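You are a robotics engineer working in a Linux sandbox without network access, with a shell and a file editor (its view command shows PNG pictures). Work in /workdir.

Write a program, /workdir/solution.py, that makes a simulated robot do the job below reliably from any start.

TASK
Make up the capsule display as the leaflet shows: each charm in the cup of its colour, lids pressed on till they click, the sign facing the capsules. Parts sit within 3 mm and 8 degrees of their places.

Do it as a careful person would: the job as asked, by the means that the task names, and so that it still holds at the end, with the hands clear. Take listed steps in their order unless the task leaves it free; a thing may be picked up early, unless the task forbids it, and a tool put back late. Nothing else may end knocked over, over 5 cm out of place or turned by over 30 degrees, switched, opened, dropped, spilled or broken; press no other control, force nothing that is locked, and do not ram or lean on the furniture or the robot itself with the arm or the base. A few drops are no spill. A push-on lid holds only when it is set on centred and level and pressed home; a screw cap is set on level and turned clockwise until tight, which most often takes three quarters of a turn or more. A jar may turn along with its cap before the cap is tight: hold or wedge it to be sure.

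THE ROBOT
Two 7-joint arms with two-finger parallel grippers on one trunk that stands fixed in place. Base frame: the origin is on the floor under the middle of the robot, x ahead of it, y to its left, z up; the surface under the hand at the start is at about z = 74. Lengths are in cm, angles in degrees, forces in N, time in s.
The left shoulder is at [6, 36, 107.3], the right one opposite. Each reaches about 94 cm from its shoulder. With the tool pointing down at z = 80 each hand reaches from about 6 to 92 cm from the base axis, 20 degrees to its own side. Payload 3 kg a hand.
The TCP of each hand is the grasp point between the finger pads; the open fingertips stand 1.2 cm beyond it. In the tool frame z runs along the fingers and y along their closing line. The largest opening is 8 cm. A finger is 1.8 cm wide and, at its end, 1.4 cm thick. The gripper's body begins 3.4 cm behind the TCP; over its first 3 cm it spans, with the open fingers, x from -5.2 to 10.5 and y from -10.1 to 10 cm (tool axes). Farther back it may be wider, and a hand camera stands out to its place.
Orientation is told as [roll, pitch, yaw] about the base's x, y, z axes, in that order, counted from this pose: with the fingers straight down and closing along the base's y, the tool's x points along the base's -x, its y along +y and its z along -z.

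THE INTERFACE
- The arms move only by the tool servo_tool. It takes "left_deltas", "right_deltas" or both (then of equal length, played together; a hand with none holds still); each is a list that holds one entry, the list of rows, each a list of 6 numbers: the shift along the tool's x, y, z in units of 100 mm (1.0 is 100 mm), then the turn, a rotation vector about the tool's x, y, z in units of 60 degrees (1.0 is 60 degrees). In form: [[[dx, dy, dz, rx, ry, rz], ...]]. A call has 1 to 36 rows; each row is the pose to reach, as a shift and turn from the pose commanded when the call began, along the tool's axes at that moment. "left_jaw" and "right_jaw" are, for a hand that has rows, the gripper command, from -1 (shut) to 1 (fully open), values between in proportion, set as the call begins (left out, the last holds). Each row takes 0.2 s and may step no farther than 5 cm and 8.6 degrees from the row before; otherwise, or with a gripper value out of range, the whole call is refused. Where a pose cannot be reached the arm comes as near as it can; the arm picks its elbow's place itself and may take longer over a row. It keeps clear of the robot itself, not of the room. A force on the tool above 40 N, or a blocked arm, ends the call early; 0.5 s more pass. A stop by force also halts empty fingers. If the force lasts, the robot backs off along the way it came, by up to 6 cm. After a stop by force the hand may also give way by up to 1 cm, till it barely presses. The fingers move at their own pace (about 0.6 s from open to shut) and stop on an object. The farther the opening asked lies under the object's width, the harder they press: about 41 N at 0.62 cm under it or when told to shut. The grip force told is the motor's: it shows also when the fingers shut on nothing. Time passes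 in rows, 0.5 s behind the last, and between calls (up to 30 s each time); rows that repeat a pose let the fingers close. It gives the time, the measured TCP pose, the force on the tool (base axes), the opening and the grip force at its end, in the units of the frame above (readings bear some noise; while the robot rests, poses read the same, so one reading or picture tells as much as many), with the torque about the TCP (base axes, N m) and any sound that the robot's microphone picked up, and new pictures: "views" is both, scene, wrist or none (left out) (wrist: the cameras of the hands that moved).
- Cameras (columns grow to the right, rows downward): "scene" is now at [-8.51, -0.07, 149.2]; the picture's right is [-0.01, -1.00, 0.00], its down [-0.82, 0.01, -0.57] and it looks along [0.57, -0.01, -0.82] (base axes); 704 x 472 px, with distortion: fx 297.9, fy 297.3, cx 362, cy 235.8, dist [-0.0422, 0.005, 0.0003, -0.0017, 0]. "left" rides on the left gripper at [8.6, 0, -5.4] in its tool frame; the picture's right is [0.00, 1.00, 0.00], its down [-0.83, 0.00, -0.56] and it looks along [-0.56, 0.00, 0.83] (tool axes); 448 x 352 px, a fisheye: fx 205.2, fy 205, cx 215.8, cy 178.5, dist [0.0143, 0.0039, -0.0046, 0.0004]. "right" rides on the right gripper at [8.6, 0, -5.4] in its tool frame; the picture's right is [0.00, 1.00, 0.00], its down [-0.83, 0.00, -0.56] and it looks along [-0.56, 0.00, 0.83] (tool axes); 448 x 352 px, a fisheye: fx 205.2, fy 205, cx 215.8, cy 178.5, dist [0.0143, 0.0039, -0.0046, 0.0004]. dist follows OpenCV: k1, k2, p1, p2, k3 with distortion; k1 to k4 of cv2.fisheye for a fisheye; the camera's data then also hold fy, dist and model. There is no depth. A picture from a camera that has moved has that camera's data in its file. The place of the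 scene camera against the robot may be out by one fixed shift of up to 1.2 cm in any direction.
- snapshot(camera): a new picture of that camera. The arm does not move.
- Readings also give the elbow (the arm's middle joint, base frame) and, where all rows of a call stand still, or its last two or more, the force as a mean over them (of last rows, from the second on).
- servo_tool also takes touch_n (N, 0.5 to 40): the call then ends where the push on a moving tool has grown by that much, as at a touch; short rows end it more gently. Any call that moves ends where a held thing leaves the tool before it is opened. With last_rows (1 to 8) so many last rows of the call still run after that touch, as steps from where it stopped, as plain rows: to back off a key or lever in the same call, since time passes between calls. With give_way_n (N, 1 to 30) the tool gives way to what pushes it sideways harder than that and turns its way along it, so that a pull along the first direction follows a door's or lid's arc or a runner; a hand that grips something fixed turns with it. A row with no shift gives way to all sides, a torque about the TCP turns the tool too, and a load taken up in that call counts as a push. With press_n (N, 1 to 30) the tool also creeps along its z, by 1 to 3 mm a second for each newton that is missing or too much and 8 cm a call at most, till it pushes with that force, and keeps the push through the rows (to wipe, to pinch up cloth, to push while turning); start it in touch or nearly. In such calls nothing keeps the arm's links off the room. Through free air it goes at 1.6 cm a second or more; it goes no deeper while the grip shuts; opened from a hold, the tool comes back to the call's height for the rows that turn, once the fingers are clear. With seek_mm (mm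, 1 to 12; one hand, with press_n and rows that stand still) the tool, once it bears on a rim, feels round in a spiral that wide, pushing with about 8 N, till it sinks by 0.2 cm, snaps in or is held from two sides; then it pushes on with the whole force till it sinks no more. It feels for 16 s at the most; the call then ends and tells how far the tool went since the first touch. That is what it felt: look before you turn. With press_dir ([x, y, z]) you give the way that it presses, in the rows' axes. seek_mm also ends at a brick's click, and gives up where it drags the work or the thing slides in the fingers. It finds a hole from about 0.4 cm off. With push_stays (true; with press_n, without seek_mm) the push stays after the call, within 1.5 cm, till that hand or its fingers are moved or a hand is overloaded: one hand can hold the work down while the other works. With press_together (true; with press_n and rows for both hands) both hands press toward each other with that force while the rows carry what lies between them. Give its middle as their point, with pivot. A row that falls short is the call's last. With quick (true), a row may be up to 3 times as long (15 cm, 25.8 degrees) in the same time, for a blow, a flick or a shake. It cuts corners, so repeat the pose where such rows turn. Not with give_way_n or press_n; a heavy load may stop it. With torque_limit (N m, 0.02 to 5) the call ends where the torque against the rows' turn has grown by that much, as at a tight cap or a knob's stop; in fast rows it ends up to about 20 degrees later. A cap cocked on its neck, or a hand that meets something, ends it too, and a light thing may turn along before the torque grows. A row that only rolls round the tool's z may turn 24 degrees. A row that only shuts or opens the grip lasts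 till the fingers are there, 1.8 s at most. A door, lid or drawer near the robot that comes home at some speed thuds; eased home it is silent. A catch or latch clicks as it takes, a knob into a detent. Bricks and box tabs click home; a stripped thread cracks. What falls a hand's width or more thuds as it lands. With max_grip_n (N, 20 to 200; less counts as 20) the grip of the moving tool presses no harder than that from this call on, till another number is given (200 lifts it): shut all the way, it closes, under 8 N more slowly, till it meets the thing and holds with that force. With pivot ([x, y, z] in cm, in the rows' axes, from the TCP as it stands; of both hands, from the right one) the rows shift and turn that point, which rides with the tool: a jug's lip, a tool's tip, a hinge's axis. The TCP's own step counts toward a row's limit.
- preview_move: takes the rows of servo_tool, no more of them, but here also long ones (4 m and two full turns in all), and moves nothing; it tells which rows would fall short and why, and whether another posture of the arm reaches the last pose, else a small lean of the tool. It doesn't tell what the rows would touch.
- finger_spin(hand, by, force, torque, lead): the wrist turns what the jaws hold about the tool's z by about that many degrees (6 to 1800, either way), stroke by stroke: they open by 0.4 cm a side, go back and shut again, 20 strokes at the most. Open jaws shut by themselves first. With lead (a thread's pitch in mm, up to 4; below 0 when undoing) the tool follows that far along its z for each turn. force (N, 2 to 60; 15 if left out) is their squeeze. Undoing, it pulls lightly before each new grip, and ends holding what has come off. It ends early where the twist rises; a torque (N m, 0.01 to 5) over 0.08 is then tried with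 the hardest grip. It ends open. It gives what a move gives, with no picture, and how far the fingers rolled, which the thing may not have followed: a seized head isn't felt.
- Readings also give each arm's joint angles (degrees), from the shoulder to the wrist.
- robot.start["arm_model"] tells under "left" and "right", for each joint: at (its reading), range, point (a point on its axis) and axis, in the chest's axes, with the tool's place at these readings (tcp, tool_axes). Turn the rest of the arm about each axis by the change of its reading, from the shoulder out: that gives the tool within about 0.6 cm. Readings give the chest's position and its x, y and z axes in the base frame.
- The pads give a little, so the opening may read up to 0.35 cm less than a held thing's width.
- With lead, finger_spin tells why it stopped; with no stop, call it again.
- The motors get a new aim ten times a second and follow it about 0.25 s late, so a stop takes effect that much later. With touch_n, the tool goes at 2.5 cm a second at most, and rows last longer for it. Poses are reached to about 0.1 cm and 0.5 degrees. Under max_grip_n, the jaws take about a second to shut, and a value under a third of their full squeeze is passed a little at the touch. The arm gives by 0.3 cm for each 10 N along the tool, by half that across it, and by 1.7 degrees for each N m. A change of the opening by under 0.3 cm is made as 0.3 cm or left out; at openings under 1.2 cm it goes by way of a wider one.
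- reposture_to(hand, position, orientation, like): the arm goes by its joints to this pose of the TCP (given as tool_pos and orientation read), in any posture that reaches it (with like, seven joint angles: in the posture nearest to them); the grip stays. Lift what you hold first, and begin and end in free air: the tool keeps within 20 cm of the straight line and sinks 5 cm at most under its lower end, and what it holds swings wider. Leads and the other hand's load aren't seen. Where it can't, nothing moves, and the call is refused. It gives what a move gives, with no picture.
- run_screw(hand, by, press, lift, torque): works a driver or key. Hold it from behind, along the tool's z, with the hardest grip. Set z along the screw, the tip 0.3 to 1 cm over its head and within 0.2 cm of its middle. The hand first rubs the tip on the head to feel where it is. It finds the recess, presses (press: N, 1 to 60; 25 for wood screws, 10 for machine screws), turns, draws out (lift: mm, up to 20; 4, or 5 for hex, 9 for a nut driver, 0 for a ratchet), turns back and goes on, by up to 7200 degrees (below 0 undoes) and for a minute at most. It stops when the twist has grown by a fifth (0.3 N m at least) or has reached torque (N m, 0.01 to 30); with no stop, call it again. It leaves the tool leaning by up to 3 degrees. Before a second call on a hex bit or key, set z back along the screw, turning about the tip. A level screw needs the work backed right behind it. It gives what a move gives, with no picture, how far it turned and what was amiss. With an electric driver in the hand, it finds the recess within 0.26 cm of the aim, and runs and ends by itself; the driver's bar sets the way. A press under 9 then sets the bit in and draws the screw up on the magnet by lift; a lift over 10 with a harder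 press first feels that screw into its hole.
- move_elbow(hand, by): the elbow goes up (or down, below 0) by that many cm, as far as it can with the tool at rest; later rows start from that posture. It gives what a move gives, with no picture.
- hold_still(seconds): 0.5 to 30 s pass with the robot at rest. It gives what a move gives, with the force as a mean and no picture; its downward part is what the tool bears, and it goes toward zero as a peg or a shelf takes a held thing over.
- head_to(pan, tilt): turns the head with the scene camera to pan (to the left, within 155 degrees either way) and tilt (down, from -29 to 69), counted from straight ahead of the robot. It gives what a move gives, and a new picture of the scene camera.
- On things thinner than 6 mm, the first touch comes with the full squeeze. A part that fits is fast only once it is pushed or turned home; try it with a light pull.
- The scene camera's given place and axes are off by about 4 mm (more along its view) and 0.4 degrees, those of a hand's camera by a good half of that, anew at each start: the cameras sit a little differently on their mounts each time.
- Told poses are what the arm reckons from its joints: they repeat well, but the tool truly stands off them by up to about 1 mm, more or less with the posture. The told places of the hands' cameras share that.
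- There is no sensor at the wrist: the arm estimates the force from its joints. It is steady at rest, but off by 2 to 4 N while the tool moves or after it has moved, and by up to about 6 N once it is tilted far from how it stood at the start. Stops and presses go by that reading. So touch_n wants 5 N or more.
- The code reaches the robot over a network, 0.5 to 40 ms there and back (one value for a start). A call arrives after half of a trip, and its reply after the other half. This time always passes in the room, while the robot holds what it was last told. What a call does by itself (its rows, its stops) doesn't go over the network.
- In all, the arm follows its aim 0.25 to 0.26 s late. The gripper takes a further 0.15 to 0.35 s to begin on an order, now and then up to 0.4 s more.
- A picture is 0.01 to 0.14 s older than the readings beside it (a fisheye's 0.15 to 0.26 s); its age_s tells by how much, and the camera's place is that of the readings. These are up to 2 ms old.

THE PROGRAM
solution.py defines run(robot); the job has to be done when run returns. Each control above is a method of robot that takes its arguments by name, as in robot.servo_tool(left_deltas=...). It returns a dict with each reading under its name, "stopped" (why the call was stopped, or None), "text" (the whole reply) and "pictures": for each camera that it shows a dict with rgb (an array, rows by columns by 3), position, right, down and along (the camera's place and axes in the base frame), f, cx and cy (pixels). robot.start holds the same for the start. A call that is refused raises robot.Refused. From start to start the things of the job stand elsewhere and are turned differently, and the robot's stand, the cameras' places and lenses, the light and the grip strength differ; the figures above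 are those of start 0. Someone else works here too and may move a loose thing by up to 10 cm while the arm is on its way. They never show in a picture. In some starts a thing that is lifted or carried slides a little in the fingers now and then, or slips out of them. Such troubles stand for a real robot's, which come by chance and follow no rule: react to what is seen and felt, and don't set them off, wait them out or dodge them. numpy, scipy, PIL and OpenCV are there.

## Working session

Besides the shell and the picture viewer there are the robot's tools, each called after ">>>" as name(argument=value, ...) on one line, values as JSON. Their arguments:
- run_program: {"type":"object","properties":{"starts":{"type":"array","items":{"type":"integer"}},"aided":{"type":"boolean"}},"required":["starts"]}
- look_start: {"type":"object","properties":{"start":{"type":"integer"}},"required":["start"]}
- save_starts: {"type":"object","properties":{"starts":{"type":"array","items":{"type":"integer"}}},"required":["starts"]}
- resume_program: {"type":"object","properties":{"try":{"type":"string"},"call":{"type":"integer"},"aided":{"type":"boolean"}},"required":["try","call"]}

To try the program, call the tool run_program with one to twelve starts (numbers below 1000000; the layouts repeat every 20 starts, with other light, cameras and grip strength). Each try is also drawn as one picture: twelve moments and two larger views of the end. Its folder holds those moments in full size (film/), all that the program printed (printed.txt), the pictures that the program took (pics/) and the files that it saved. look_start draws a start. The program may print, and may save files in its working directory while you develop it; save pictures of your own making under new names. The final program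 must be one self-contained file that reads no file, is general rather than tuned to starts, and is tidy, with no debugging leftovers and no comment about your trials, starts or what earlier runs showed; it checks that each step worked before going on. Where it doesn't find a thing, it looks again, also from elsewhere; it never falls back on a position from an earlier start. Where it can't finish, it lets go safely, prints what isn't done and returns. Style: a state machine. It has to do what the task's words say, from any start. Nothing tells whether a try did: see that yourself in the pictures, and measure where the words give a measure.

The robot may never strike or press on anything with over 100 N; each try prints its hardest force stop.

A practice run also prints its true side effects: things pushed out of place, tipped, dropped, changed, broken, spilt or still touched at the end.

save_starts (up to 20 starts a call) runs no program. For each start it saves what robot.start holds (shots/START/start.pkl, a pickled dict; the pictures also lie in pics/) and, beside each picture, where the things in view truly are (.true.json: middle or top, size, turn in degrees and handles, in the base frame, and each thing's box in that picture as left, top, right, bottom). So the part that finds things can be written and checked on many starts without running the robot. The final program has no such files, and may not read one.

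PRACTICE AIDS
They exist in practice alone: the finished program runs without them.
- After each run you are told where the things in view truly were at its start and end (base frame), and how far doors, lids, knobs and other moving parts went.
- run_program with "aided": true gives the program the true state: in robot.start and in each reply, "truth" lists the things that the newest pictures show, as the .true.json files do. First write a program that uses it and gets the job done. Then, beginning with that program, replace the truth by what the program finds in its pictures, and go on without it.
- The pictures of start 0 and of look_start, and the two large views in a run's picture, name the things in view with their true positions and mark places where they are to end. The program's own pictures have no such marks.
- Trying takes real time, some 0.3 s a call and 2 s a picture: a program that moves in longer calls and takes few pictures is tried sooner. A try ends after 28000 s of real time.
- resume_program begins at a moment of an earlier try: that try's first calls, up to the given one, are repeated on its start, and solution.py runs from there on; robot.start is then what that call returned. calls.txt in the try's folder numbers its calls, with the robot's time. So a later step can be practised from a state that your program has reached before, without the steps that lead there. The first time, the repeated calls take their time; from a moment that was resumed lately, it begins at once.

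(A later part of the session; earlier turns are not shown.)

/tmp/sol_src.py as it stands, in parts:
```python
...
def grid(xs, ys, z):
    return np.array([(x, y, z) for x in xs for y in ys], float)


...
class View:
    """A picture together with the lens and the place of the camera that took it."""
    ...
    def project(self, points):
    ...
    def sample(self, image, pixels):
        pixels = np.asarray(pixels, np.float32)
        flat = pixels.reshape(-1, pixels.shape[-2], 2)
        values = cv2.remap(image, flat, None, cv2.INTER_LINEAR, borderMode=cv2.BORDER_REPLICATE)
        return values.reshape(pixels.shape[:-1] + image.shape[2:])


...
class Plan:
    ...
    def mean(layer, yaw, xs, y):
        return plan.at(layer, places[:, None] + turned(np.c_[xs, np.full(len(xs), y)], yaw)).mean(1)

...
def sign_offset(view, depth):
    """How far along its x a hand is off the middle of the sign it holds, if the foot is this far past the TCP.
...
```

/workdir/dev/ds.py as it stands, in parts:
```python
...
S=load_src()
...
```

View /workdir/v/a.png

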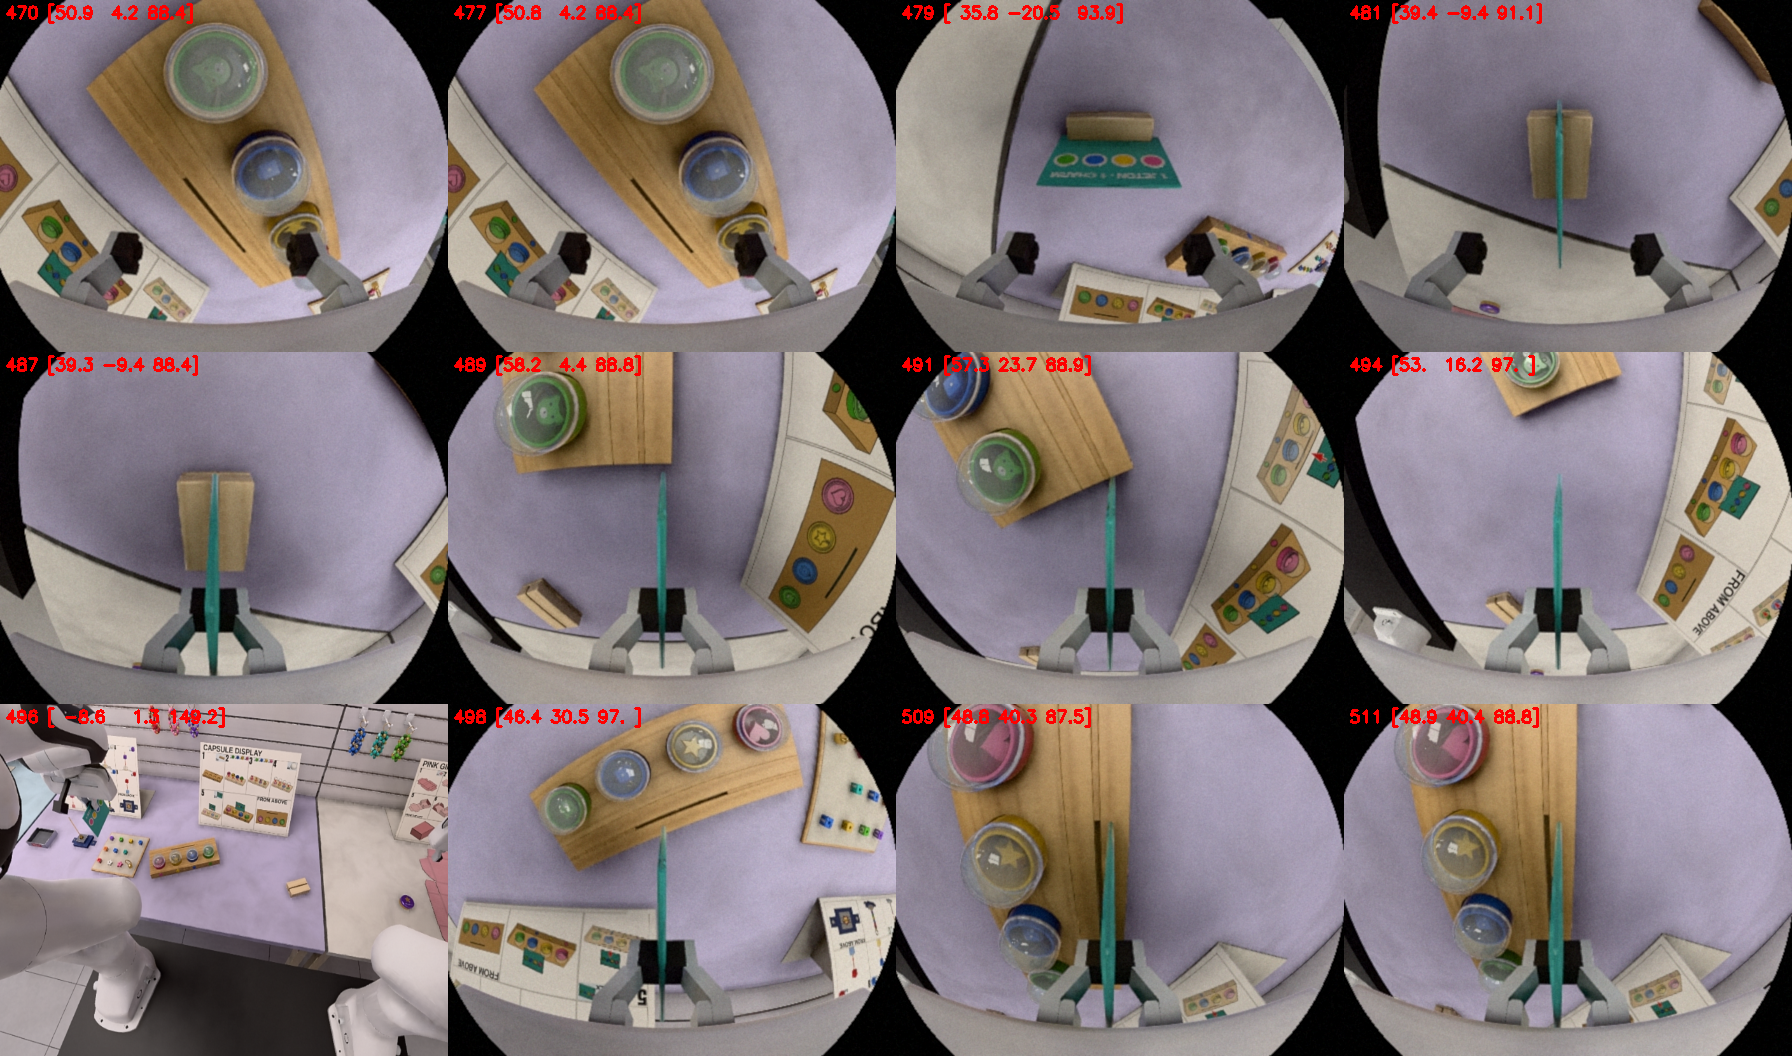

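```bash
cd /workdir && grep -n "def underside" -A22 src/g_bench.py; grep -n "def sign_offset" -A22 src/*.py; python - <<'EOF'
import cv2,numpy as np,glob,os,json
ims=[]
def crop(f,t):
    im=cv2.imread(f)[90:330,166:266]; im=cv2.resize(im,None,fx=3,fy=3,interpolation=cv2.INTER_CUBIC); cv2.putText(im,t,(5,18),0,0.6,(0,0,255),2)
    for r in (122,254): cv2.line(im,(0,(r-90)*3),(100,(r-90)*3),(0,0,255),1)
    return im
for n in (487,489,491,494,509,511): ims.append(crop(f'runs/047_start60200/pics/{n}_left.png',str(n)))
cv2.imwrite('v/a.png',np.hstack(ims))
EOF
```

```text
35:    def underside(self):
36-        """Points round the part's foot in its own axes, as low as they may get in the hand."""
37-        low = -SAG[self.kind] - 1.5 * (self.lie == "askew") - 5.0 * self.slid
38-        if self.kind == "sign":
39-            return grid(np.linspace(-5, 5, 9), [0.0], low)
40-        return raised(np.vstack([circle(self.radius, 12), [(0, 0)]]), low)
41-
42-
43-class Bench:
44-    """The block, what is already in it, the loose parts and all that must not be touched."""
45-
46-    def __init__(self):
47-        self.block = self.rest = self.top = None
48-        self.fixtures, self.loose, self.placed = [], [], set()
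49-        self.block_lost = False
50-
51-    def seat(self, kind, colour):
52-        """The pose in which a part is to end, z at its foot."""
53-        if kind == "sign":
54-            return standing(placed(np.array([0, SLOT_Y, 0]), self.block), SLOT_Z, self.block[5])
55-        return standing(placed(raised(well_place(colour), 0.0), self.block), SEAT_Z[kind], self.block[5])
56-
57-    def contents(self, but=None):
src/g_bench.py:235:def sign_offset(view, depth):
src/g_bench.py-236-    """How far along its x a hand is off the middle of the sign it holds, if the foot is this far past the TCP.
src/g_bench.py-237-
src/g_bench.py-238-    The camera sees the sign edge on: as a ridge, poor in red, that ends at its nearer foot corner.
src/g_bench.py-239-    """
src/g_bench.py-240-    (pos, axes, _), depths = view.tool, np.arange(2.0, 13.0, 0.05)
src/g_bench.py-241-    edge = np.array([grid([SIGN_HALF[0]], np.linspace(-0.9, 0.9, 37), z) for z in depths])
src/g_bench.py-242-    red = view.sample(view.tint, view.project(pos + edge @ axes.T))[..., 0]
src/g_bench.py-243-    end = depths[np.r_[np.median(red, 1)[:-1] - red.min(1)[:-1] > 0.2, False].argmin()]
src/g_bench.py-244-    eye = (view.pos - pos) @ axes
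src/g_bench.py-245-    return (SIGN_HALF[0] - eye[0]) * (1.0 - (depth - eye[2]) / (end - eye[2]))
src/g_bench.py-246-
src/g_bench.py-247-
src/g_bench.py-248-def examine(view, part, fallen):
src/g_bench.py-249-    """Fit a loose part's pose in a picture and find how it lies; tell whether it is there.
src/g_bench.py-250-
src/g_bench.py-251-    Only a part that has fallen can lie other than upright.
src/g_bench.py-252-    """
src/g_bench.py-253-    pose, lie = {"cup": cup_lie, "lid": lid_lie, "charm": charm_lie, "sign": sign_lie}[part.kind](view, part)
src/g_bench.py-254-    DBG('measure', part.kind, pose, lie)  #DBG
src/g_bench.py-255-    there = lie == "upright" or (fallen and lie is not None)
src/g_bench.py-256-    if there:
src/g_bench.py-257-        part.xy, part.yaw, part.doubt, part.lie = pose[:2], pose[5], 0.0, lie
```

View /workdir/v/a.png

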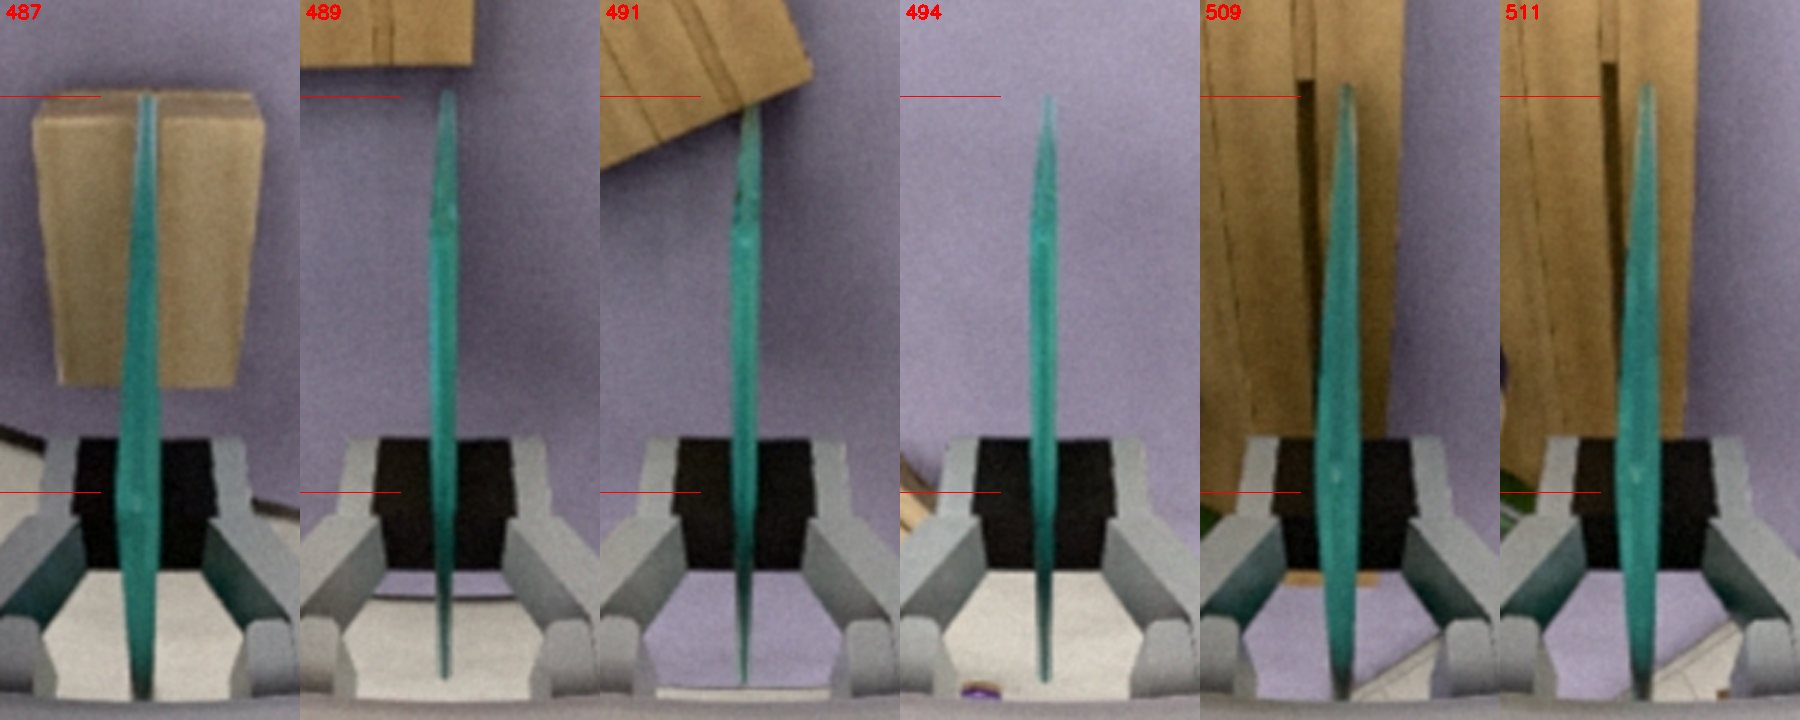

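```bash
cd /workdir && cat src/c_view.py | sed -n 1,95p; cat dev/ds.py | head -30; ls runs | sed 's/_start.*//' | sort | uniq -c | tr '\n' ' '; du -sh runs
```

```text
# ---------------------------------------------------------------------------- cameras
class View:
    """A picture together with the lens and the place of the camera that took it."""

    def __init__(self, picture, tool=None):
        self.rgb = picture["rgb"]
        self.soft = cv2.GaussianBlur(self.rgb.astype(np.float32), (0, 0), 0.7)
        self.size = np.array(self.rgb.shape[1::-1])
        self.focal = np.array([picture["f"], picture.get("fy", picture["f"])], float)
        self.centre = np.array([picture["cx"], picture["cy"]], float)
        self.dist = np.array(picture.get("dist", np.zeros(5)), float)
        self.fisheye = picture.get("model") == "fisheye"
        self.tool = tool
        told = np.column_stack([picture["right"], picture["down"], picture["along"]])
        self.told = np.array(picture["position"], float), Rotation.from_matrix(told).as_matrix()
        self.pos, self.axes = self.told
        self.hidden = np.zeros(self.size[::-1], bool)
        if tool is not None:
            pos, axes, width = tool
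            joints = [[(x, side * (width / 2 + y), z) for z, *ys in FINGER[k:k + 2] for y in ys for x in (-1.0, 1.0)]
                      for side in (1, -1) for k in range(len(FINGER) - 1)]
            self.hidden = self.without(pos + np.array(joints) @ axes.T).hidden

    def remount(self, error):
        """Apply the camera's mounting error: a shift and a turn in its own axes."""
        self.pos = self.told[0] + self.told[1] @ error[:3]
        self.axes = self.told[1] @ spin(error[3:])
        return self

    def project(self, points):
        q = (np.asarray(points, float) - self.pos) @ self.axes
        x, y, z, k = q[..., 0], q[..., 1], q[..., 2], self.dist
        if self.fisheye:
            r = np.hypot(x, y) + 1e-9
            t = np.arctan2(r, z)
            scale = t * np.polyval([k[3], k[2], k[1], k[0], 1], np.minimum(t, 1.6) ** 2) / r
            return np.stack([x * scale, y * scale], -1) * self.focal + self.centre
        x, y = x / np.maximum(z, 1e-3), y / np.maximum(z, 1e-3)
        r2 = np.minimum(x * x + y * y, 4.0)
        scale = np.polyval([k[4], k[1], k[0], 1], r2)
        return np.stack([x * scale + 2 * k[2] * x * y + k[3] * (r2 + 2 * x * x),
                         y * scale + k[2] * (r2 + 2 * y * y) + 2 * k[3] * x * y], -1) * self.focal + self.centre

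    def shows(self, points):
        """Whether the points fall into the picture, clear of the camera's own hand."""
        points = np.asarray(points, float)
        pixels, rays = self.project(points), points - self.pos
        ahead = rays @ self.axes[:, 2] / np.linalg.norm(rays, axis=-1)
        shown = np.all((pixels >= 3) & (pixels <= self.size - 4), -1) & (ahead > FIELD)
        cell = np.clip(np.rint(pixels).astype(int), 0, self.size - 1)
        shown &= ~self.hidden[cell[..., 1], cell[..., 0]]
        return shown if self.tool is None else shown & (rays @ self.tool[1] @ BODY_SIGHT > 0)

    def without(self, solids):
        """The same view with the convex solids, each given by points on it, masked out."""
        mask = np.zeros(self.size[::-1], np.uint8)
        for points in solids:
            pixels = np.clip(self.project(points), -2000, 2000)
            cv2.fillConvexPoly(mask, cv2.convexHull(pixels.reshape(-1, 2).astype(np.int32)), 1)
        return self.masked(mask)

    def without_glare(self, points):
        """The same view with all masked out that is much whiter than most of these points."""
        pale = self.mix("pale")
        glare = pale > 1.3 * np.median(self.sample(pale, self.project(points)))
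        return self.masked(cv2.morphologyEx(glare.astype(np.uint8), cv2.MORPH_OPEN, disc(4)))

    def masked(self, mask):
        view = copy.copy(self)
        view.hidden = self.hidden | (cv2.dilate(mask.astype(np.uint8), disc(3)) > 0)
        return view

    @cached_property
    def tint(self):
        """Each pixel's colour against the table's, as logarithms of red and blue over green."""
        logs = np.log(self.soft + 15.0)
        tint = logs[..., ::2] - logs[..., 1:2]
        some = cv2.blur(tint, (5, 5))[::3, ::3][logs[::3, ::3, 1] > np.log(65.0)]
        some = some[(some[:, 0] > -0.08) & (some.sum(1) > 0.09) & (np.abs(some - LILAC).max(1) < 0.15)]
        table = np.median(some, 0) if len(some) > 200 else LILAC
        for _ in range(4):
            near = some[np.linalg.norm(some - table, axis=1) < 0.04]
            table = near.mean(0) if len(near) > 200 else table
        return (tint - table).astype(np.float32)

    def mix(self, name):
        return self.soft.min(-1) if name == "pale" else cv2.transform(self.soft, np.array([MIXES[name]]))

    def sample(self, image, pixels):
        pixels = np.asarray(pixels, np.float32)
        flat = pixels.reshape(-1, pixels.shape[-2], 2)
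        values = cv2.remap(image, flat, None, cv2.INTER_LINEAR, borderMode=cv2.BORDER_REPLICATE)
        return values.reshape(pixels.shape[:-1] + image.shape[2:])
import pickle,glob,sys,os,time
import numpy as np, cv2
def load_src(*names):
    g={}
    src=''.join(open(f).read() for f in sorted(glob.glob('/workdir/src/*.py')))
    import types
    m=types.ModuleType('sol'); sys.modules['sol']=m
    open('/tmp/sol_src.py','w').write(src)
    exec(compile(src,'/tmp/sol_src.py','exec'),m.__dict__)
    return m
S=load_src()
def mkview(l):
    if l['cam']=='scene': return S.View(l['pic'])
    st=l['state'];h=l['cam']
    R=S.Rotation.from_euler('xyz',st[h+'_orientation'],degrees=True).as_matrix()@S.TOOL_DOWN
    return S.View(l['pic'],(np.array(st[h+'_tool_pos']),R,st[h+'_grip_width']))
def logs(pat): return {os.path.basename(os.path.dirname(f)):pickle.load(open(f,'rb')) for f in sorted(glob.glob(f'/workdir/runs/{pat}/log.pkl'))}
def sheet(ims,cols,path,labels=None):
    h=max(i.shape[0] for i in ims);w=max(i.shape[1] for i in ims); out=[]
    for k,i in enumerate(ims):
        if i.ndim==2: i=np.dstack([i]*3)
        o=np.zeros((h,w,3),np.uint8); o[:i.shape[0],:i.shape[1]]=np.clip(i,0,255)
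        if labels: cv2.putText(o,str(labels[k]),(3,14),0,0.45,(255,0,0),1)
        out.append(o)
    while len(out)%cols: out.append(out[0]*0)
    cv2.imwrite(path,np.vstack([np.hstack(out[k:k+cols]) for k in range(0,len(out),cols)])[...,::-1])
def crop(v,P,r,sc):
    c=v.project(P); M=np.array([[sc,0,(r-c[0])*sc],[0,sc,(r-c[1])*sc]],float)
    return cv2.warpAffine(v.rgb,M,(int(2*r*sc),int(2*r*sc)),flags=cv2.INTER_CUBIC), (lambda uv:(np.asarray(uv)-c+r)*sc)
def starts():
      1 002       1 003       1 004       1 005       1 006       1 007       6 008       3 009       3 010       4 011       4 012       2 013       3 014       3 015       3 016       3 017       6 018       1 019       1 020       1 021       1 022       1 023       1 024      12 025       8 026       6 027       1 028       8 029      12 030      12 031       3 032      12 033       4 034      12 035       1 036      12 037       1 038       1 039       1 040       1 041       1 042       3 043       2 044       3 045       6 046      12 047 9.8G	runs
```

```bash
cd /workdir && cat > dev/t_sink.py <<'EOF'
from ds import *
import json
np.set_printoptions(precision=2,suppress=True,linewidth=200)
def load(f):
    j=json.load(open(f[:-4]+'.json')); j['rgb']=cv2.imread(f)[...,::-1].copy()
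    C=np.column_stack([j['right'],j['down'],j['along']]); a=np.arctan2(0.56,0.83); 
    T=np.array([[0,1,0],[-np.cos(a),0,-np.sin(a)],[-np.sin(a),0,np.cos(a)]]).T
    R=S.Rotation.from_matrix(C@T.T).as_matrix(); p=np.array(j['position'])-R@(8.6,0,-5.4)
    return S.View(j,(p,R,0.3))
def held(v):
    im=v.rgb.astype(float); r=im[245:270]; 
    teal=(r[...,1]-r[...,0]).mean(0); c=205+teal[205:228].argmax()
    return teal[c]>25 and r[:,c-20:c-12].mean()<60 and r[:,c+12:c+20].mean()<60
def sinks(v,xs=(4.5,3.5,2.5),top=-2.9):
    pos,axes,_=v.tool; ys=np.arange(-0.6,0.6,0.01)
    teal=v.soft[...,1]-v.soft[...,0]; out=[]
    for x in xs:
        pts=np.array([S.grid([xx],ys,top) for xx in np.linspace(x-0.3,x+0.3,7)])
        p=v.sample(teal,v.project(pos+pts@axes.T)).mean(0)
        out.append(0.01*np.sum(p>0.5*p.max()))
    return np.array(out)
if __name__=='__main__':
    data={}
    for d in sorted(glob.glob('/workdir/runs/0[234]*')):
        n=os.path.basename(d)
        if n<'025': continue
        fs=[f for f in sorted(glob.glob(d+'/pics/*.png'),key=lambda f:int(os.path.basename(f).split('_')[0])) if 'scene' not in f][-16:]
        data[n]=[f for f in fs if held(load(f))]
    pickle.dump(data,open('/tmp/held.pkl','wb'))
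    allv=[]
    for n,fs in data.items():
        r=[(os.path.basename(f)[:3],sinks(load(f)),S.sign_offset(load(f),5.6)) for f in fs]
        allv+=[x[1] for x in r]
        if r and max(np.abs(x[1]-0.3).max() for x in r)>0.05: print(n,' | '.join(f"{a} {b} {c:.2f}" for a,b,c in r[:5]))
    allv=np.array(allv); print(len(allv),sum(bool(v) for v in data.values()),np.percentile(allv,[5,10,25,50,75,95,100],axis=0))
EOF
cd dev && python t_sink.py 2>&1 | cut -c1-260
```

```text
025_start10 419 [0.26 0.19 0.16] 0.12 | 421 [0.25 0.17 0.13] -0.19
025_start13 391 [0.3  0.43 0.25] 0.08
025_start14 366 [1.2  0.2  0.89] 1.75 | 405 [0.26 0.24 0.24] -0.02 | 409 [0.26 0.24 0.24] -0.06
025_start15 440 [0.34 0.26 0.19] -0.44 | 442 [0.35 0.25 0.22] -0.46
025_start17 444 [0.4  0.42 0.24] -0.41 | 446 [0.26 0.23 0.24] -0.41
025_start2 412 [0.27 0.23 0.2 ] 0.23 | 416 [0.27 0.24 0.19] 0.03
025_start4 458 [0.23 0.12 0.04] -0.30 | 461 [0.32 0.14 0.07] -0.29
025_start8 400 [0.28 0.2  0.16] 0.07 | 402 [0.28 0.18 0.17] 0.02
026_start0 136 [0.31 0.34 0.38] 0.93 | 138 [0.3  0.36 0.37] 0.90 | 144 [0.3  0.34 0.38] 0.93 | 150 [0.3  0.34 0.38] 1.00 | 152 [0.29 0.27 0.26] 0.57
026_start1 042 [0.28 0.23 0.17] -0.30 | 045 [0.27 0.19 0.17] -0.17 | 046 [0.27 0.18 0.17] -0.16 | 049 [0.27 0.21 0.23] -0.33 | 054 [0.27 0.2  0.19] -0.19
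026_start12 041 [0.28 0.23 0.23] -0.08 | 067 [0.33 0.25 0.26] -0.34 | 069 [0.34 0.28 0.37] -0.43 | 074 [0.34 0.26 0.27] -0.42 | 080 [0.32 0.25 0.26] -0.41
026_start6 048 [0.26 0.2  0.18] -0.02 | 049 [0.26 0.2  0.18] -0.02 | 052 [0.27 0.23 0.21] -0.14 | 057 [0.26 0.33 0.21] -0.06
026_start7 041 [0.33 0.23 0.21] -0.35 | 045 [0.32 0.22 0.21] -0.29 | 046 [0.32 0.22 0.21] -0.27 | 048 [0.32 0.21 0.2 ] -0.38 | 054 [0.32 0.21 0.21] -0.31
026_start9 042 [0.3  0.23 0.21] -0.31 | 045 [0.31 0.21 0.19] -0.23 | 046 [0.31 0.21 0.19] -0.23 | 049 [0.31 0.24 0.22] -0.41 | 054 [0.3  0.22 0.22] -0.19
027_start0 070 [0.23 0.26 0.31] 1.75 | 072 [0.23 0.27 0.32] 1.75 | 077 [0.24 0.26 0.31] 1.75
027_start1 042 [0.27 0.23 0.17] -0.26 | 053 [0.12 0.11 0.12] -0.06 | 054 [0.11 0.11 0.13] -0.03 | 063 [0.12 0.11 0.24] -0.48 | 070 [0.26 0.19 0.19] -0.14
027_start12 041 [0.27 0.23 0.22] -0.05 | 048 [0.15 0.13 0.13] -1.12 | 049 [0.16 0.13 0.13] -1.12 | 052 [0.17 0.13 0.13] -1.09 | 053 [0.17 0.13 0.13] -1.09
027_start16 042 [0.35 0.32 0.3 ] 0.10 | 049 [0.25 0.22 0.18] 0.17 | 050 [0.25 0.22 0.18] 0.17 | 053 [0.26 0.33 0.11] 0.17 | 054 [0.26 0.34 0.11] 0.17
027_start6 051 [0.16 0.1  0.1 ] -0.81 | 052 [0.16 0.1  0.09] -0.81 | 055 [0.16 0.09 0.11] -0.47 | 056 [0.16 0.09 0.11] -0.59 | 058 [0.16 0.11 0.11] -0.84
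027_start7 041 [0.32 0.21 0.2 ] -0.39 | 048 [0.25 0.15 0.1 ] -1.11 | 049 [0.25 0.15 0.1 ] -1.10 | 052 [0.25 0.14 0.1 ] -1.00 | 053 [0.25 0.14 0.11] -1.02
029_start0 042 [0.35 0.32 0.32] -0.06 | 044 [0.36 0.34 0.32] -0.08 | 045 [0.36 0.34 0.32] -0.08 | 048 [0.36 0.33 0.32] -0.06 | 049 [0.36 0.33 0.32] -0.06
029_start1 042 [0.27 0.23 0.17] -0.30 | 044 [0.27 0.19 0.16] -0.29 | 045 [0.27 0.19 0.16] -0.29 | 048 [0.27 0.18 0.16] -0.19 | 049 [0.27 0.18 0.17] -0.19
029_start12 041 [0.28 0.23 0.22] -0.06 | 043 [0.28 0.24 0.23] -0.10 | 044 [0.28 0.24 0.23] -0.10 | 047 [0.27 0.24 0.22] -0.03 | 048 [0.27 0.24 0.22] -0.03
029_start16 042 [0.33 0.33 0.31] 0.12 | 044 [0.19 0.14 0.09] -0.49 | 045 [0.19 0.14 0.07] -0.51 | 048 [0.18 0.11 0.11] -0.46 | 049 [0.18 0.11 0.11] -0.46
029_start7 041 [0.32 0.22 0.2 ] -0.41 | 043 [0.31 0.22 0.2 ] -0.48 | 044 [0.32 0.22 0.21] -0.49 | 047 [0.32 0.21 0.2 ] -0.31 | 048 [0.32 0.23 0.19] -0.30
029_start9 042 [0.3  0.23 0.21] -0.37 | 044 [0.3  0.23 0.24] -0.39 | 045 [0.3  0.23 0.24] -0.39 | 047 [0.3  0.21 0.19] -0.27 | 048 [0.3  0.21 0.19] -0.27
030_start100 468 [0.23 0.17 0.13] -0.35 | 473 [0.22 0.17 0.13] -0.26 | 494 [0.29 0.25 0.24] 0.34
030_start101 462 [0.28 0.24 0.23] -0.06 | 464 [0.28 0.25 0.28] -0.06 | 465 [0.28 0.24 0.28] -0.06 | 467 [0.29 0.24 0.24] 0.05 | 468 [0.29 0.24 0.24] 0.05
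030_start103 418 [0.27 0.24 0.22] 0.10 | 420 [0.26 0.23 0.22] 0.10 | 421 [0.26 0.23 0.22] 0.10 | 423 [0.26 0.24 0.23] 0.10 | 424 [0.26 0.24 0.23] 0.08
030_start105 440 [0.29 0.23 0.2 ] 0.23 | 442 [0.28 0.21 0.68] 0.19 | 443 [0.29 0.21 0.7 ] 0.19 | 445 [0.19 0.11 0.12] -1.29 | 446 [0.19 0.11 0.12] -1.29
030_start106 425 [0.29 0.23 0.23] -0.06 | 427 [0.29 0.23 0.23] -0.11 | 428 [0.29 0.23 0.23] -0.11 | 430 [0.3  0.21 0.22] -0.10 | 431 [0.3  0.21 0.22] -0.11
030_start107 418 [0.29 0.2  0.19] -0.22 | 420 [0.29 0.2  0.19] -0.26 | 421 [0.29 0.2  0.19] -0.24 | 423 [0.29 0.21 0.2 ] -0.05 | 424 [0.29 0.2  0.2 ] -0.06
030_start109 489 [0.28 0.25 0.24] 0.10 | 491 [0.28 0.25 0.24] 0.12 | 492 [0.28 0.25 0.25] 0.10 | 494 [0.28 0.27 0.26] 0.19 | 495 [0.28 0.27 0.26] 0.19
030_start111 410 [0.35 0.27 0.21] -0.05 | 411 [0.34 0.27 0.21] -0.05 | 413 [0.34 0.24 0.21] -0.23 | 418 [0.33 0.24 0.22] -0.02 | 428 [0.28 0.21 0.22] 0.28
030_start112 403 [0.35 0.34 0.31] -0.20 | 405 [0.35 0.33 0.33] -0.23 | 406 [0.35 0.33 0.33] -0.23 | 408 [0.35 0.35 0.32] -0.17 | 409 [0.35 0.35 0.32] -0.17
030_start116 461 [0.3  0.27 0.24] -0.35 | 462 [0.3  0.26 0.24] -0.37 | 464 [0.31 0.26 0.24] -0.48 | 470 [0.31 0.24 0.25] -0.27 | 478 [0.27 0.21 0.26] -0.02
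030_start119 399 [0.32 0.29 0.31] -0.30 | 402 [0.32 0.3  0.27] -0.30 | 403 [0.32 0.3  0.27] -0.30 | 405 [0.32 0.24 0.25] -0.24 | 406 [0.32 0.24 0.25] -0.24
031_start1548 405 [0.4  0.48 0.3 ] -0.08 | 407 [0.42 0.57 0.31] 0.03 | 409 [0.39 0.46 0.33] -0.05
031_start2655 414 [0.27 0.16 0.13] 0.02 | 416 [0.28 0.18 0.16] 0.08 | 418 [0.27 0.18 0.15] -0.02
031_start3818 388 [0.29 0.24 0.22] -0.11 | 392 [0.19 0.14 0.16] -0.52 | 394 [0.2  0.12 0.18] -0.58 | 404 [0.29 0.24 0.23] -0.02 | 406 [0.29 0.25 0.23] -0.02
031_start4202 392 [0.37 0.41 0.32] -0.03 | 394 [0.37 0.38 0.32] -0.13
031_start6097 399 [0.32 0.22 0.21] -0.38 | 401 [0.27 0.24 0.21] -0.30 | 403 [0.26 0.22 0.21] -0.37
031_start7304 400 [0.27 0.16 0.13] -0.14 | 403 [0.27 0.19 0.16] 0.02 | 405 [0.27 0.18 0.17] -0.08
031_start7766 409 [0.3  0.25 0.23] -0.22 | 411 [0.31 0.22 0.21] -0.17 | 413 [0.31 0.22 0.21] -0.14
031_start8834 407 [0.28 0.22 0.21] -0.23 | 409 [0.28 0.24 0.22] -0.23 | 411 [0.29 0.24 0.21] -0.26
031_start9451 445 [0.38 0.38 0.27] -0.20 | 447 [0.38 0.38 0.27] -0.27 | 460 [0.36 0.39 0.37] -0.52 | 471 [0.37 0.36 0.26] 0.26 | 473 [0.35 0.38 0.26] 0.14
031_start9610 433 [0.37 0.3  0.29] 0.21 | 435 [0.38 0.37 0.27] 0.23 | 437 [0.38 0.38 0.27] 0.14
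033_start202 460 [0.28 0.23 0.19] 0.00 | 462 [0.28 0.23 0.19] -0.06 | 463 [0.28 0.23 0.19] -0.06 | 465 [0.28 0.18 0.18] -0.02 | 466 [0.28 0.18 0.18] -0.02
033_start205 449 [0.33 0.32 0.28] -0.02 | 451 [0.34 0.29 0.37] -0.02 | 452 [0.33 0.29 0.37] -0.02 | 454 [0.34 0.31 0.26] 0.08 | 455 [0.34 0.3  0.26] 0.08
033_start207 413 [0.33 0.2  0.17] -0.20 | 415 [0.3  0.19 0.17] -0.22 | 416 [0.33 0.19 0.16] -0.23 | 418 [0.39 0.19 0.18] 0.05 | 419 [0.41 0.19 0.17] 0.00
033_start208 462 [0.28 0.22 0.18] -0.06 | 464 [0.28 0.19 0.17] -0.10 | 465 [0.28 0.2  0.17] -0.10 | 468 [0.29 0.22 0.2 ] 0.02 | 469 [0.29 0.22 0.21] 0.02
033_start214 477 [0.25 0.2  0.16] -0.27 | 479 [0.25 0.2  0.17] -0.30 | 480 [0.24 0.2  0.17] -0.30 | 482 [0.24 0.21 0.18] -0.30 | 483 [0.25 0.21 0.18] -0.30
033_start216 425 [0.3  0.3  0.27] -0.35 | 427 [0.32 0.28 0.26] -0.39 | 428 [0.32 0.28 0.26] -0.39 | 430 [0.32 0.4  0.31] -0.38 | 431 [0.32 0.4  0.31] -0.38
033_start2655 615 [0.27 0.18 0.12] 0.05 | 617 [0.16 0.07 0.09] -0.44 | 618 [0.16 0.08 0.09] -0.46 | 620 [0.16 0.1  0.13] -0.27 | 621 [0.16 0.1  0.13] -0.27
033_start6097 422 [0.31 0.37 0.25] -0.22 | 424 [0.32 0.22 0.2 ] -0.26 | 425 [0.32 0.22 0.2 ] -0.26 | 428 [0.26 0.24 0.21] -0.20 | 429 [0.26 0.24 0.21] -0.20
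033_start7304 572 [0.27 0.19 0.14] -0.14 | 574 [0.28 0.17 0.13] -0.23 | 575 [0.28 0.17 0.13] -0.23 | 577 [0.28 0.2  0.17] -0.05 | 578 [0.28 0.2  0.17] -0.06
033_start9451 460 [0.37 0.36 0.24] 0.00 | 461 [0.37 0.35 0.24] 0.02 | 463 [0.36 0.33 0.23] -0.13 | 468 [0.36 0.33 0.25] 0.07 | 478 [0.32 0.27 0.24] 0.55
033_start9610 455 [0.37 0.32 0.3 ] 0.23 | 457 [0.37 0.31 0.28] 0.19 | 458 [0.37 0.3  0.28] 0.19 | 460 [0.38 0.37 0.27] 0.19 | 461 [0.38 0.36 0.27] 0.19
034_start24 458 [0.41 0.19 0.14] -0.20 | 460 [0.27 0.18 0.14] -0.24 | 461 [0.27 0.18 0.14] -0.22 | 463 [0.27 0.21 0.2 ] -0.17 | 464 [0.27 0.22 0.19] -0.17
034_start2655 427 [0.26 0.18 0.13] 0.03 | 429 [0.27 0.16 0.13] 0.03 | 430 [0.27 0.16 0.13] 0.03 | 432 [0.27 0.19 0.16] 0.10 | 433 [0.27 0.19 0.16] 0.10
034_start44 450 [0.34 0.29 0.22] -0.13 | 452 [0.34 0.26 0.25] -0.14 | 453 [0.34 0.27 0.25] -0.14 | 455 [0.35 0.3  0.27] -0.06 | 456 [0.35 0.3  0.27] -0.05
034_start7304 460 [0.27 0.17 0.14] -0.02 | 462 [0.27 0.17 0.13] -0.06 | 463 [0.28 0.17 0.13] -0.08 | 465 [0.28 0.2  0.17] 0.10 | 466 [0.28 0.2  0.17] 0.08
035_start12129 401 [0.29 0.23 0.24] -0.34 | 403 [0.3  0.25 0.26] -0.27 | 405 [0.3  0.25 0.24] -0.38
035_start21561 385 [0.26 0.22 0.67] -0.16 | 387 [0.26 0.2  0.18] -0.06 | 389 [0.25 0.21 0.18] -0.11
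035_start23350 456 [0.33 0.35 0.28] -0.16 | 458 [0.33 0.35 0.28] -0.30
035_start32782 401 [0.29 0.23 0.2 ] -0.10 | 404 [0.29 0.22 0.2 ] -0.02 | 406 [0.28 0.21 0.19] -0.10
035_start34571 392 [0.3  0.25 0.2 ] 0.08 | 394 [0.28 0.23 0.21] 0.07
035_start55124 491 [0.33 0.24 0.22] -0.27 | 493 [0.33 0.28 0.26] -0.19 | 496 [0.33 0.27 0.25] -0.29
035_start66345 383 [0.33 0.27 0.4 ] -0.31 | 386 [0.33 0.27 0.26] -0.20 | 388 [0.34 0.28 0.25] -0.20
035_start77566 423 [0.25 0.21 0.18] 0.00 | 425 [0.4  0.19 0.15] 0.02 | 427 [0.39 0.19 0.15] 0.10
035_start88787 449 [0.35 0.35 0.26] -0.31 | 451 [0.35 0.33 0.27] -0.14 | 453 [0.34 0.36 0.28] -0.33
035_start99908 606 [0.32 0.27 0.25] -0.29 | 608 [0.33 0.26 0.24] -0.08 | 610 [0.31 0.26 0.24] -0.16
036_start99908 429 [0.33 0.29 0.25] -0.37 | 431 [0.33 0.27 0.22] -0.39 | 432 [0.33 0.27 0.22] -0.39 | 435 [0.33 0.27 0.25] -0.26 | 436 [0.33 0.28 0.25] -0.24
037_start40012 538 [0.26 0.19 0.21] 0.03 | 540 [0.26 0.24 0.17] 0.05 | 541 [0.26 0.23 0.17] 0.07 | 543 [0.18 0.09 0.11] -0.61 | 544 [0.18 0.09 0.11] -0.61
037_start41033 430 [0.31 0.27 0.24] 0.28 | 432 [0.31 0.26 0.23] 0.23 | 433 [0.31 0.26 0.23] 0.23 | 435 [0.31 0.28 0.21] 0.23 | 436 [0.3  0.27 0.2 ] 0.23
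037_start42054 421 [0.28 0.23 0.21] 0.10 | 423 [0.28 0.22 0.21] 0.05 | 424 [0.28 0.22 0.21] 0.05 | 426 [0.28 0.23 0.22] 0.12 | 427 [0.28 0.22 0.22] 0.12
037_start43075 413 [0.32 0.26 0.23] -0.10 | 415 [0.32 0.25 0.23] -0.10 | 416 [0.32 0.26 0.23] -0.10 | 418 [0.33 0.28 0.27] -0.03 | 419 [0.33 0.28 0.27] -0.03
037_start44096 403 [0.29 0.25 0.22] 0.17 | 405 [0.3  0.24 0.22] 0.15 | 406 [0.3  0.23 0.22] 0.15 | 409 [0.28 0.22 0.18] 0.17 | 410 [0.28 0.23 0.18] 0.19
037_start45117 542 [0.28 0.3  0.24] 0.14 | 544 [0.28 0.22 0.2 ] 0.14 | 545 [0.28 0.22 0.19] 0.14 | 547 [0.29 0.22 0.2 ] 0.19 | 548 [0.29 0.22 0.2 ] 0.19
037_start47159 452 [0.38 0.38 0.39] -0.22 | 454 [0.38 0.4  0.36] -0.24 | 455 [0.38 0.4  0.36] -0.24 | 457 [0.38 0.38 0.33] -0.13 | 458 [0.38 0.38 0.33] -0.13
037_start49184 498 [0.29 0.24 0.21] -0.02 | 500 [0.3  0.23 0.21] -0.03 | 501 [0.3  0.23 0.21] -0.03 | 503 [0.29 0.25 0.25] 0.05 | 504 [0.29 0.25 0.25] 0.05
037_start50204 538 [0.31 0.25 0.22] -0.16 | 540 [0.31 0.22 0.22] -0.16 | 541 [0.31 0.22 0.22] -0.16 | 543 [0.31 0.27 0.26] -0.14 | 544 [0.31 0.27 0.26] -0.14
037_start51225 412 [0.34 0.35 0.23] -0.14 | 414 [0.33 0.3  0.59] -0.16 | 415 [0.33 0.3  0.53] -0.16 | 418 [0.32 0.27 0.24] 0.08 | 419 [0.32 0.27 0.24] 0.03
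043_start13 939 [1.2  0.62 0.  ] 1.75 | 941 [1.2  0.57 0.  ] 1.75 | 963 [0.44 1.04 1.2 ] 1.75 | 978 [0.33 0.   0.28] 1.75
045_start12 573 [1.2 0.  0. ] 1.75 | 575 [1.2 0.  0. ] 1.75 | 598 [0.36 0.   0.  ] 1.75
045_start13 763 [0.64 0.09 0.  ] 1.75 | 765 [0.61 0.17 0.46] 1.75 | 767 [0.6 0.  0. ] 1.75 | 775 [0.63 0.   0.  ] 1.75 | 777 [0.67 0.07 0.03] 1.75
046_start18 605 [1.2  0.77 0.51] 1.75 | 607 [1.2  0.7  1.14] -1.44 | 628 [0.76 1.2  1.2 ] 1.75 | 645 [0.85 0.45 0.29] 1.75
046_start3 603 [1.2  0.77 0.  ] 1.75 | 614 [1.2  1.2  0.43] 1.75 | 633 [1.2  0.61 0.  ] 1.75 | 636 [1.2  0.74 0.  ] 1.75 | 655 [0.56 0.   0.  ] 1.75
046_start4 599 [0.49 0.   0.  ] 1.75
046_start6 567 [1.2 0.  0. ] 1.75 | 569 [1.2 0.  0. ] 1.75
046_start9 532 [1.2  1.09 0.41] 1.75 | 553 [1.2 0.  0. ] 1.75 | 556 [1.2 0.  0. ] 1.75 | 578 [0.09 0.   0.  ] 1.75
047_start60200 487 [0.33 0.27 0.27] 0.00 | 489 [0.14 0.11 0.1 ] -0.10 | 491 [0.14 0.1  0.11] 0.24 | 494 [0.14 0.1  0.11] 0.07 | 498 [0.14 0.11 0.1 ] 0.70
047_start63503 402 [0.29 0.24 0.22] 0.36
047_start64604 526 [0.31 0.22 0.2 ] -0.29 | 528 [0.31 0.26 0.24] -0.19 | 530 [0.31 0.25 0.24] -0.27
047_start65705 413 [0.27 0.19 0.75] -0.22 | 415 [0.27 0.2  0.18] -0.13 | 417 [0.27 0.21 0.18] -0.20
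047_start66806 420 [0.29 0.26 0.25] 0.08 | 422 [0.29 0.29 0.22] 0.14 | 424 [0.29 0.27 0.23] 0.12
047_start67907 401 [0.28 0.21 0.18] 0.12 | 403 [0.28 0.2  0.18] 0.19 | 405 [0.27 0.19 0.18] 0.12
047_start68008 423 [0.3  0.22 0.22] -0.39 | 425 [0.29 0.25 0.25] -0.22 | 427 [0.3  0.24 0.23] -0.39
047_start69109 454 [0.28 0.21 0.18] 0.12 | 456 [0.29 0.22 0.2 ] 0.23 | 458 [0.27 0.2  0.19] 0.08
047_start70210 443 [0.35 0.33 0.3 ] 0.00 | 445 [0.19 0.16 0.16] -0.60 | 447 [0.19 0.14 0.15] -0.68 | 457 [0.35 0.39 0.28] 0.03 | 459 [0.34 0.39 0.28] -0.05
047_start71311 401 [0.27 0.25 0.23] -0.34 | 403 [0.27 0.24 0.23] -0.31 | 405 [0.34 0.23 0.22] -0.41
652 115 [[0.19 0.11 0.1 ]
 [0.25 0.15 0.13]
 [0.27 0.2  0.18]
 [0.3  0.24 0.22]
 [0.33 0.29 0.27]
 [0.47 0.41 0.36]
 [1.2  1.2  1.2 ]]
```

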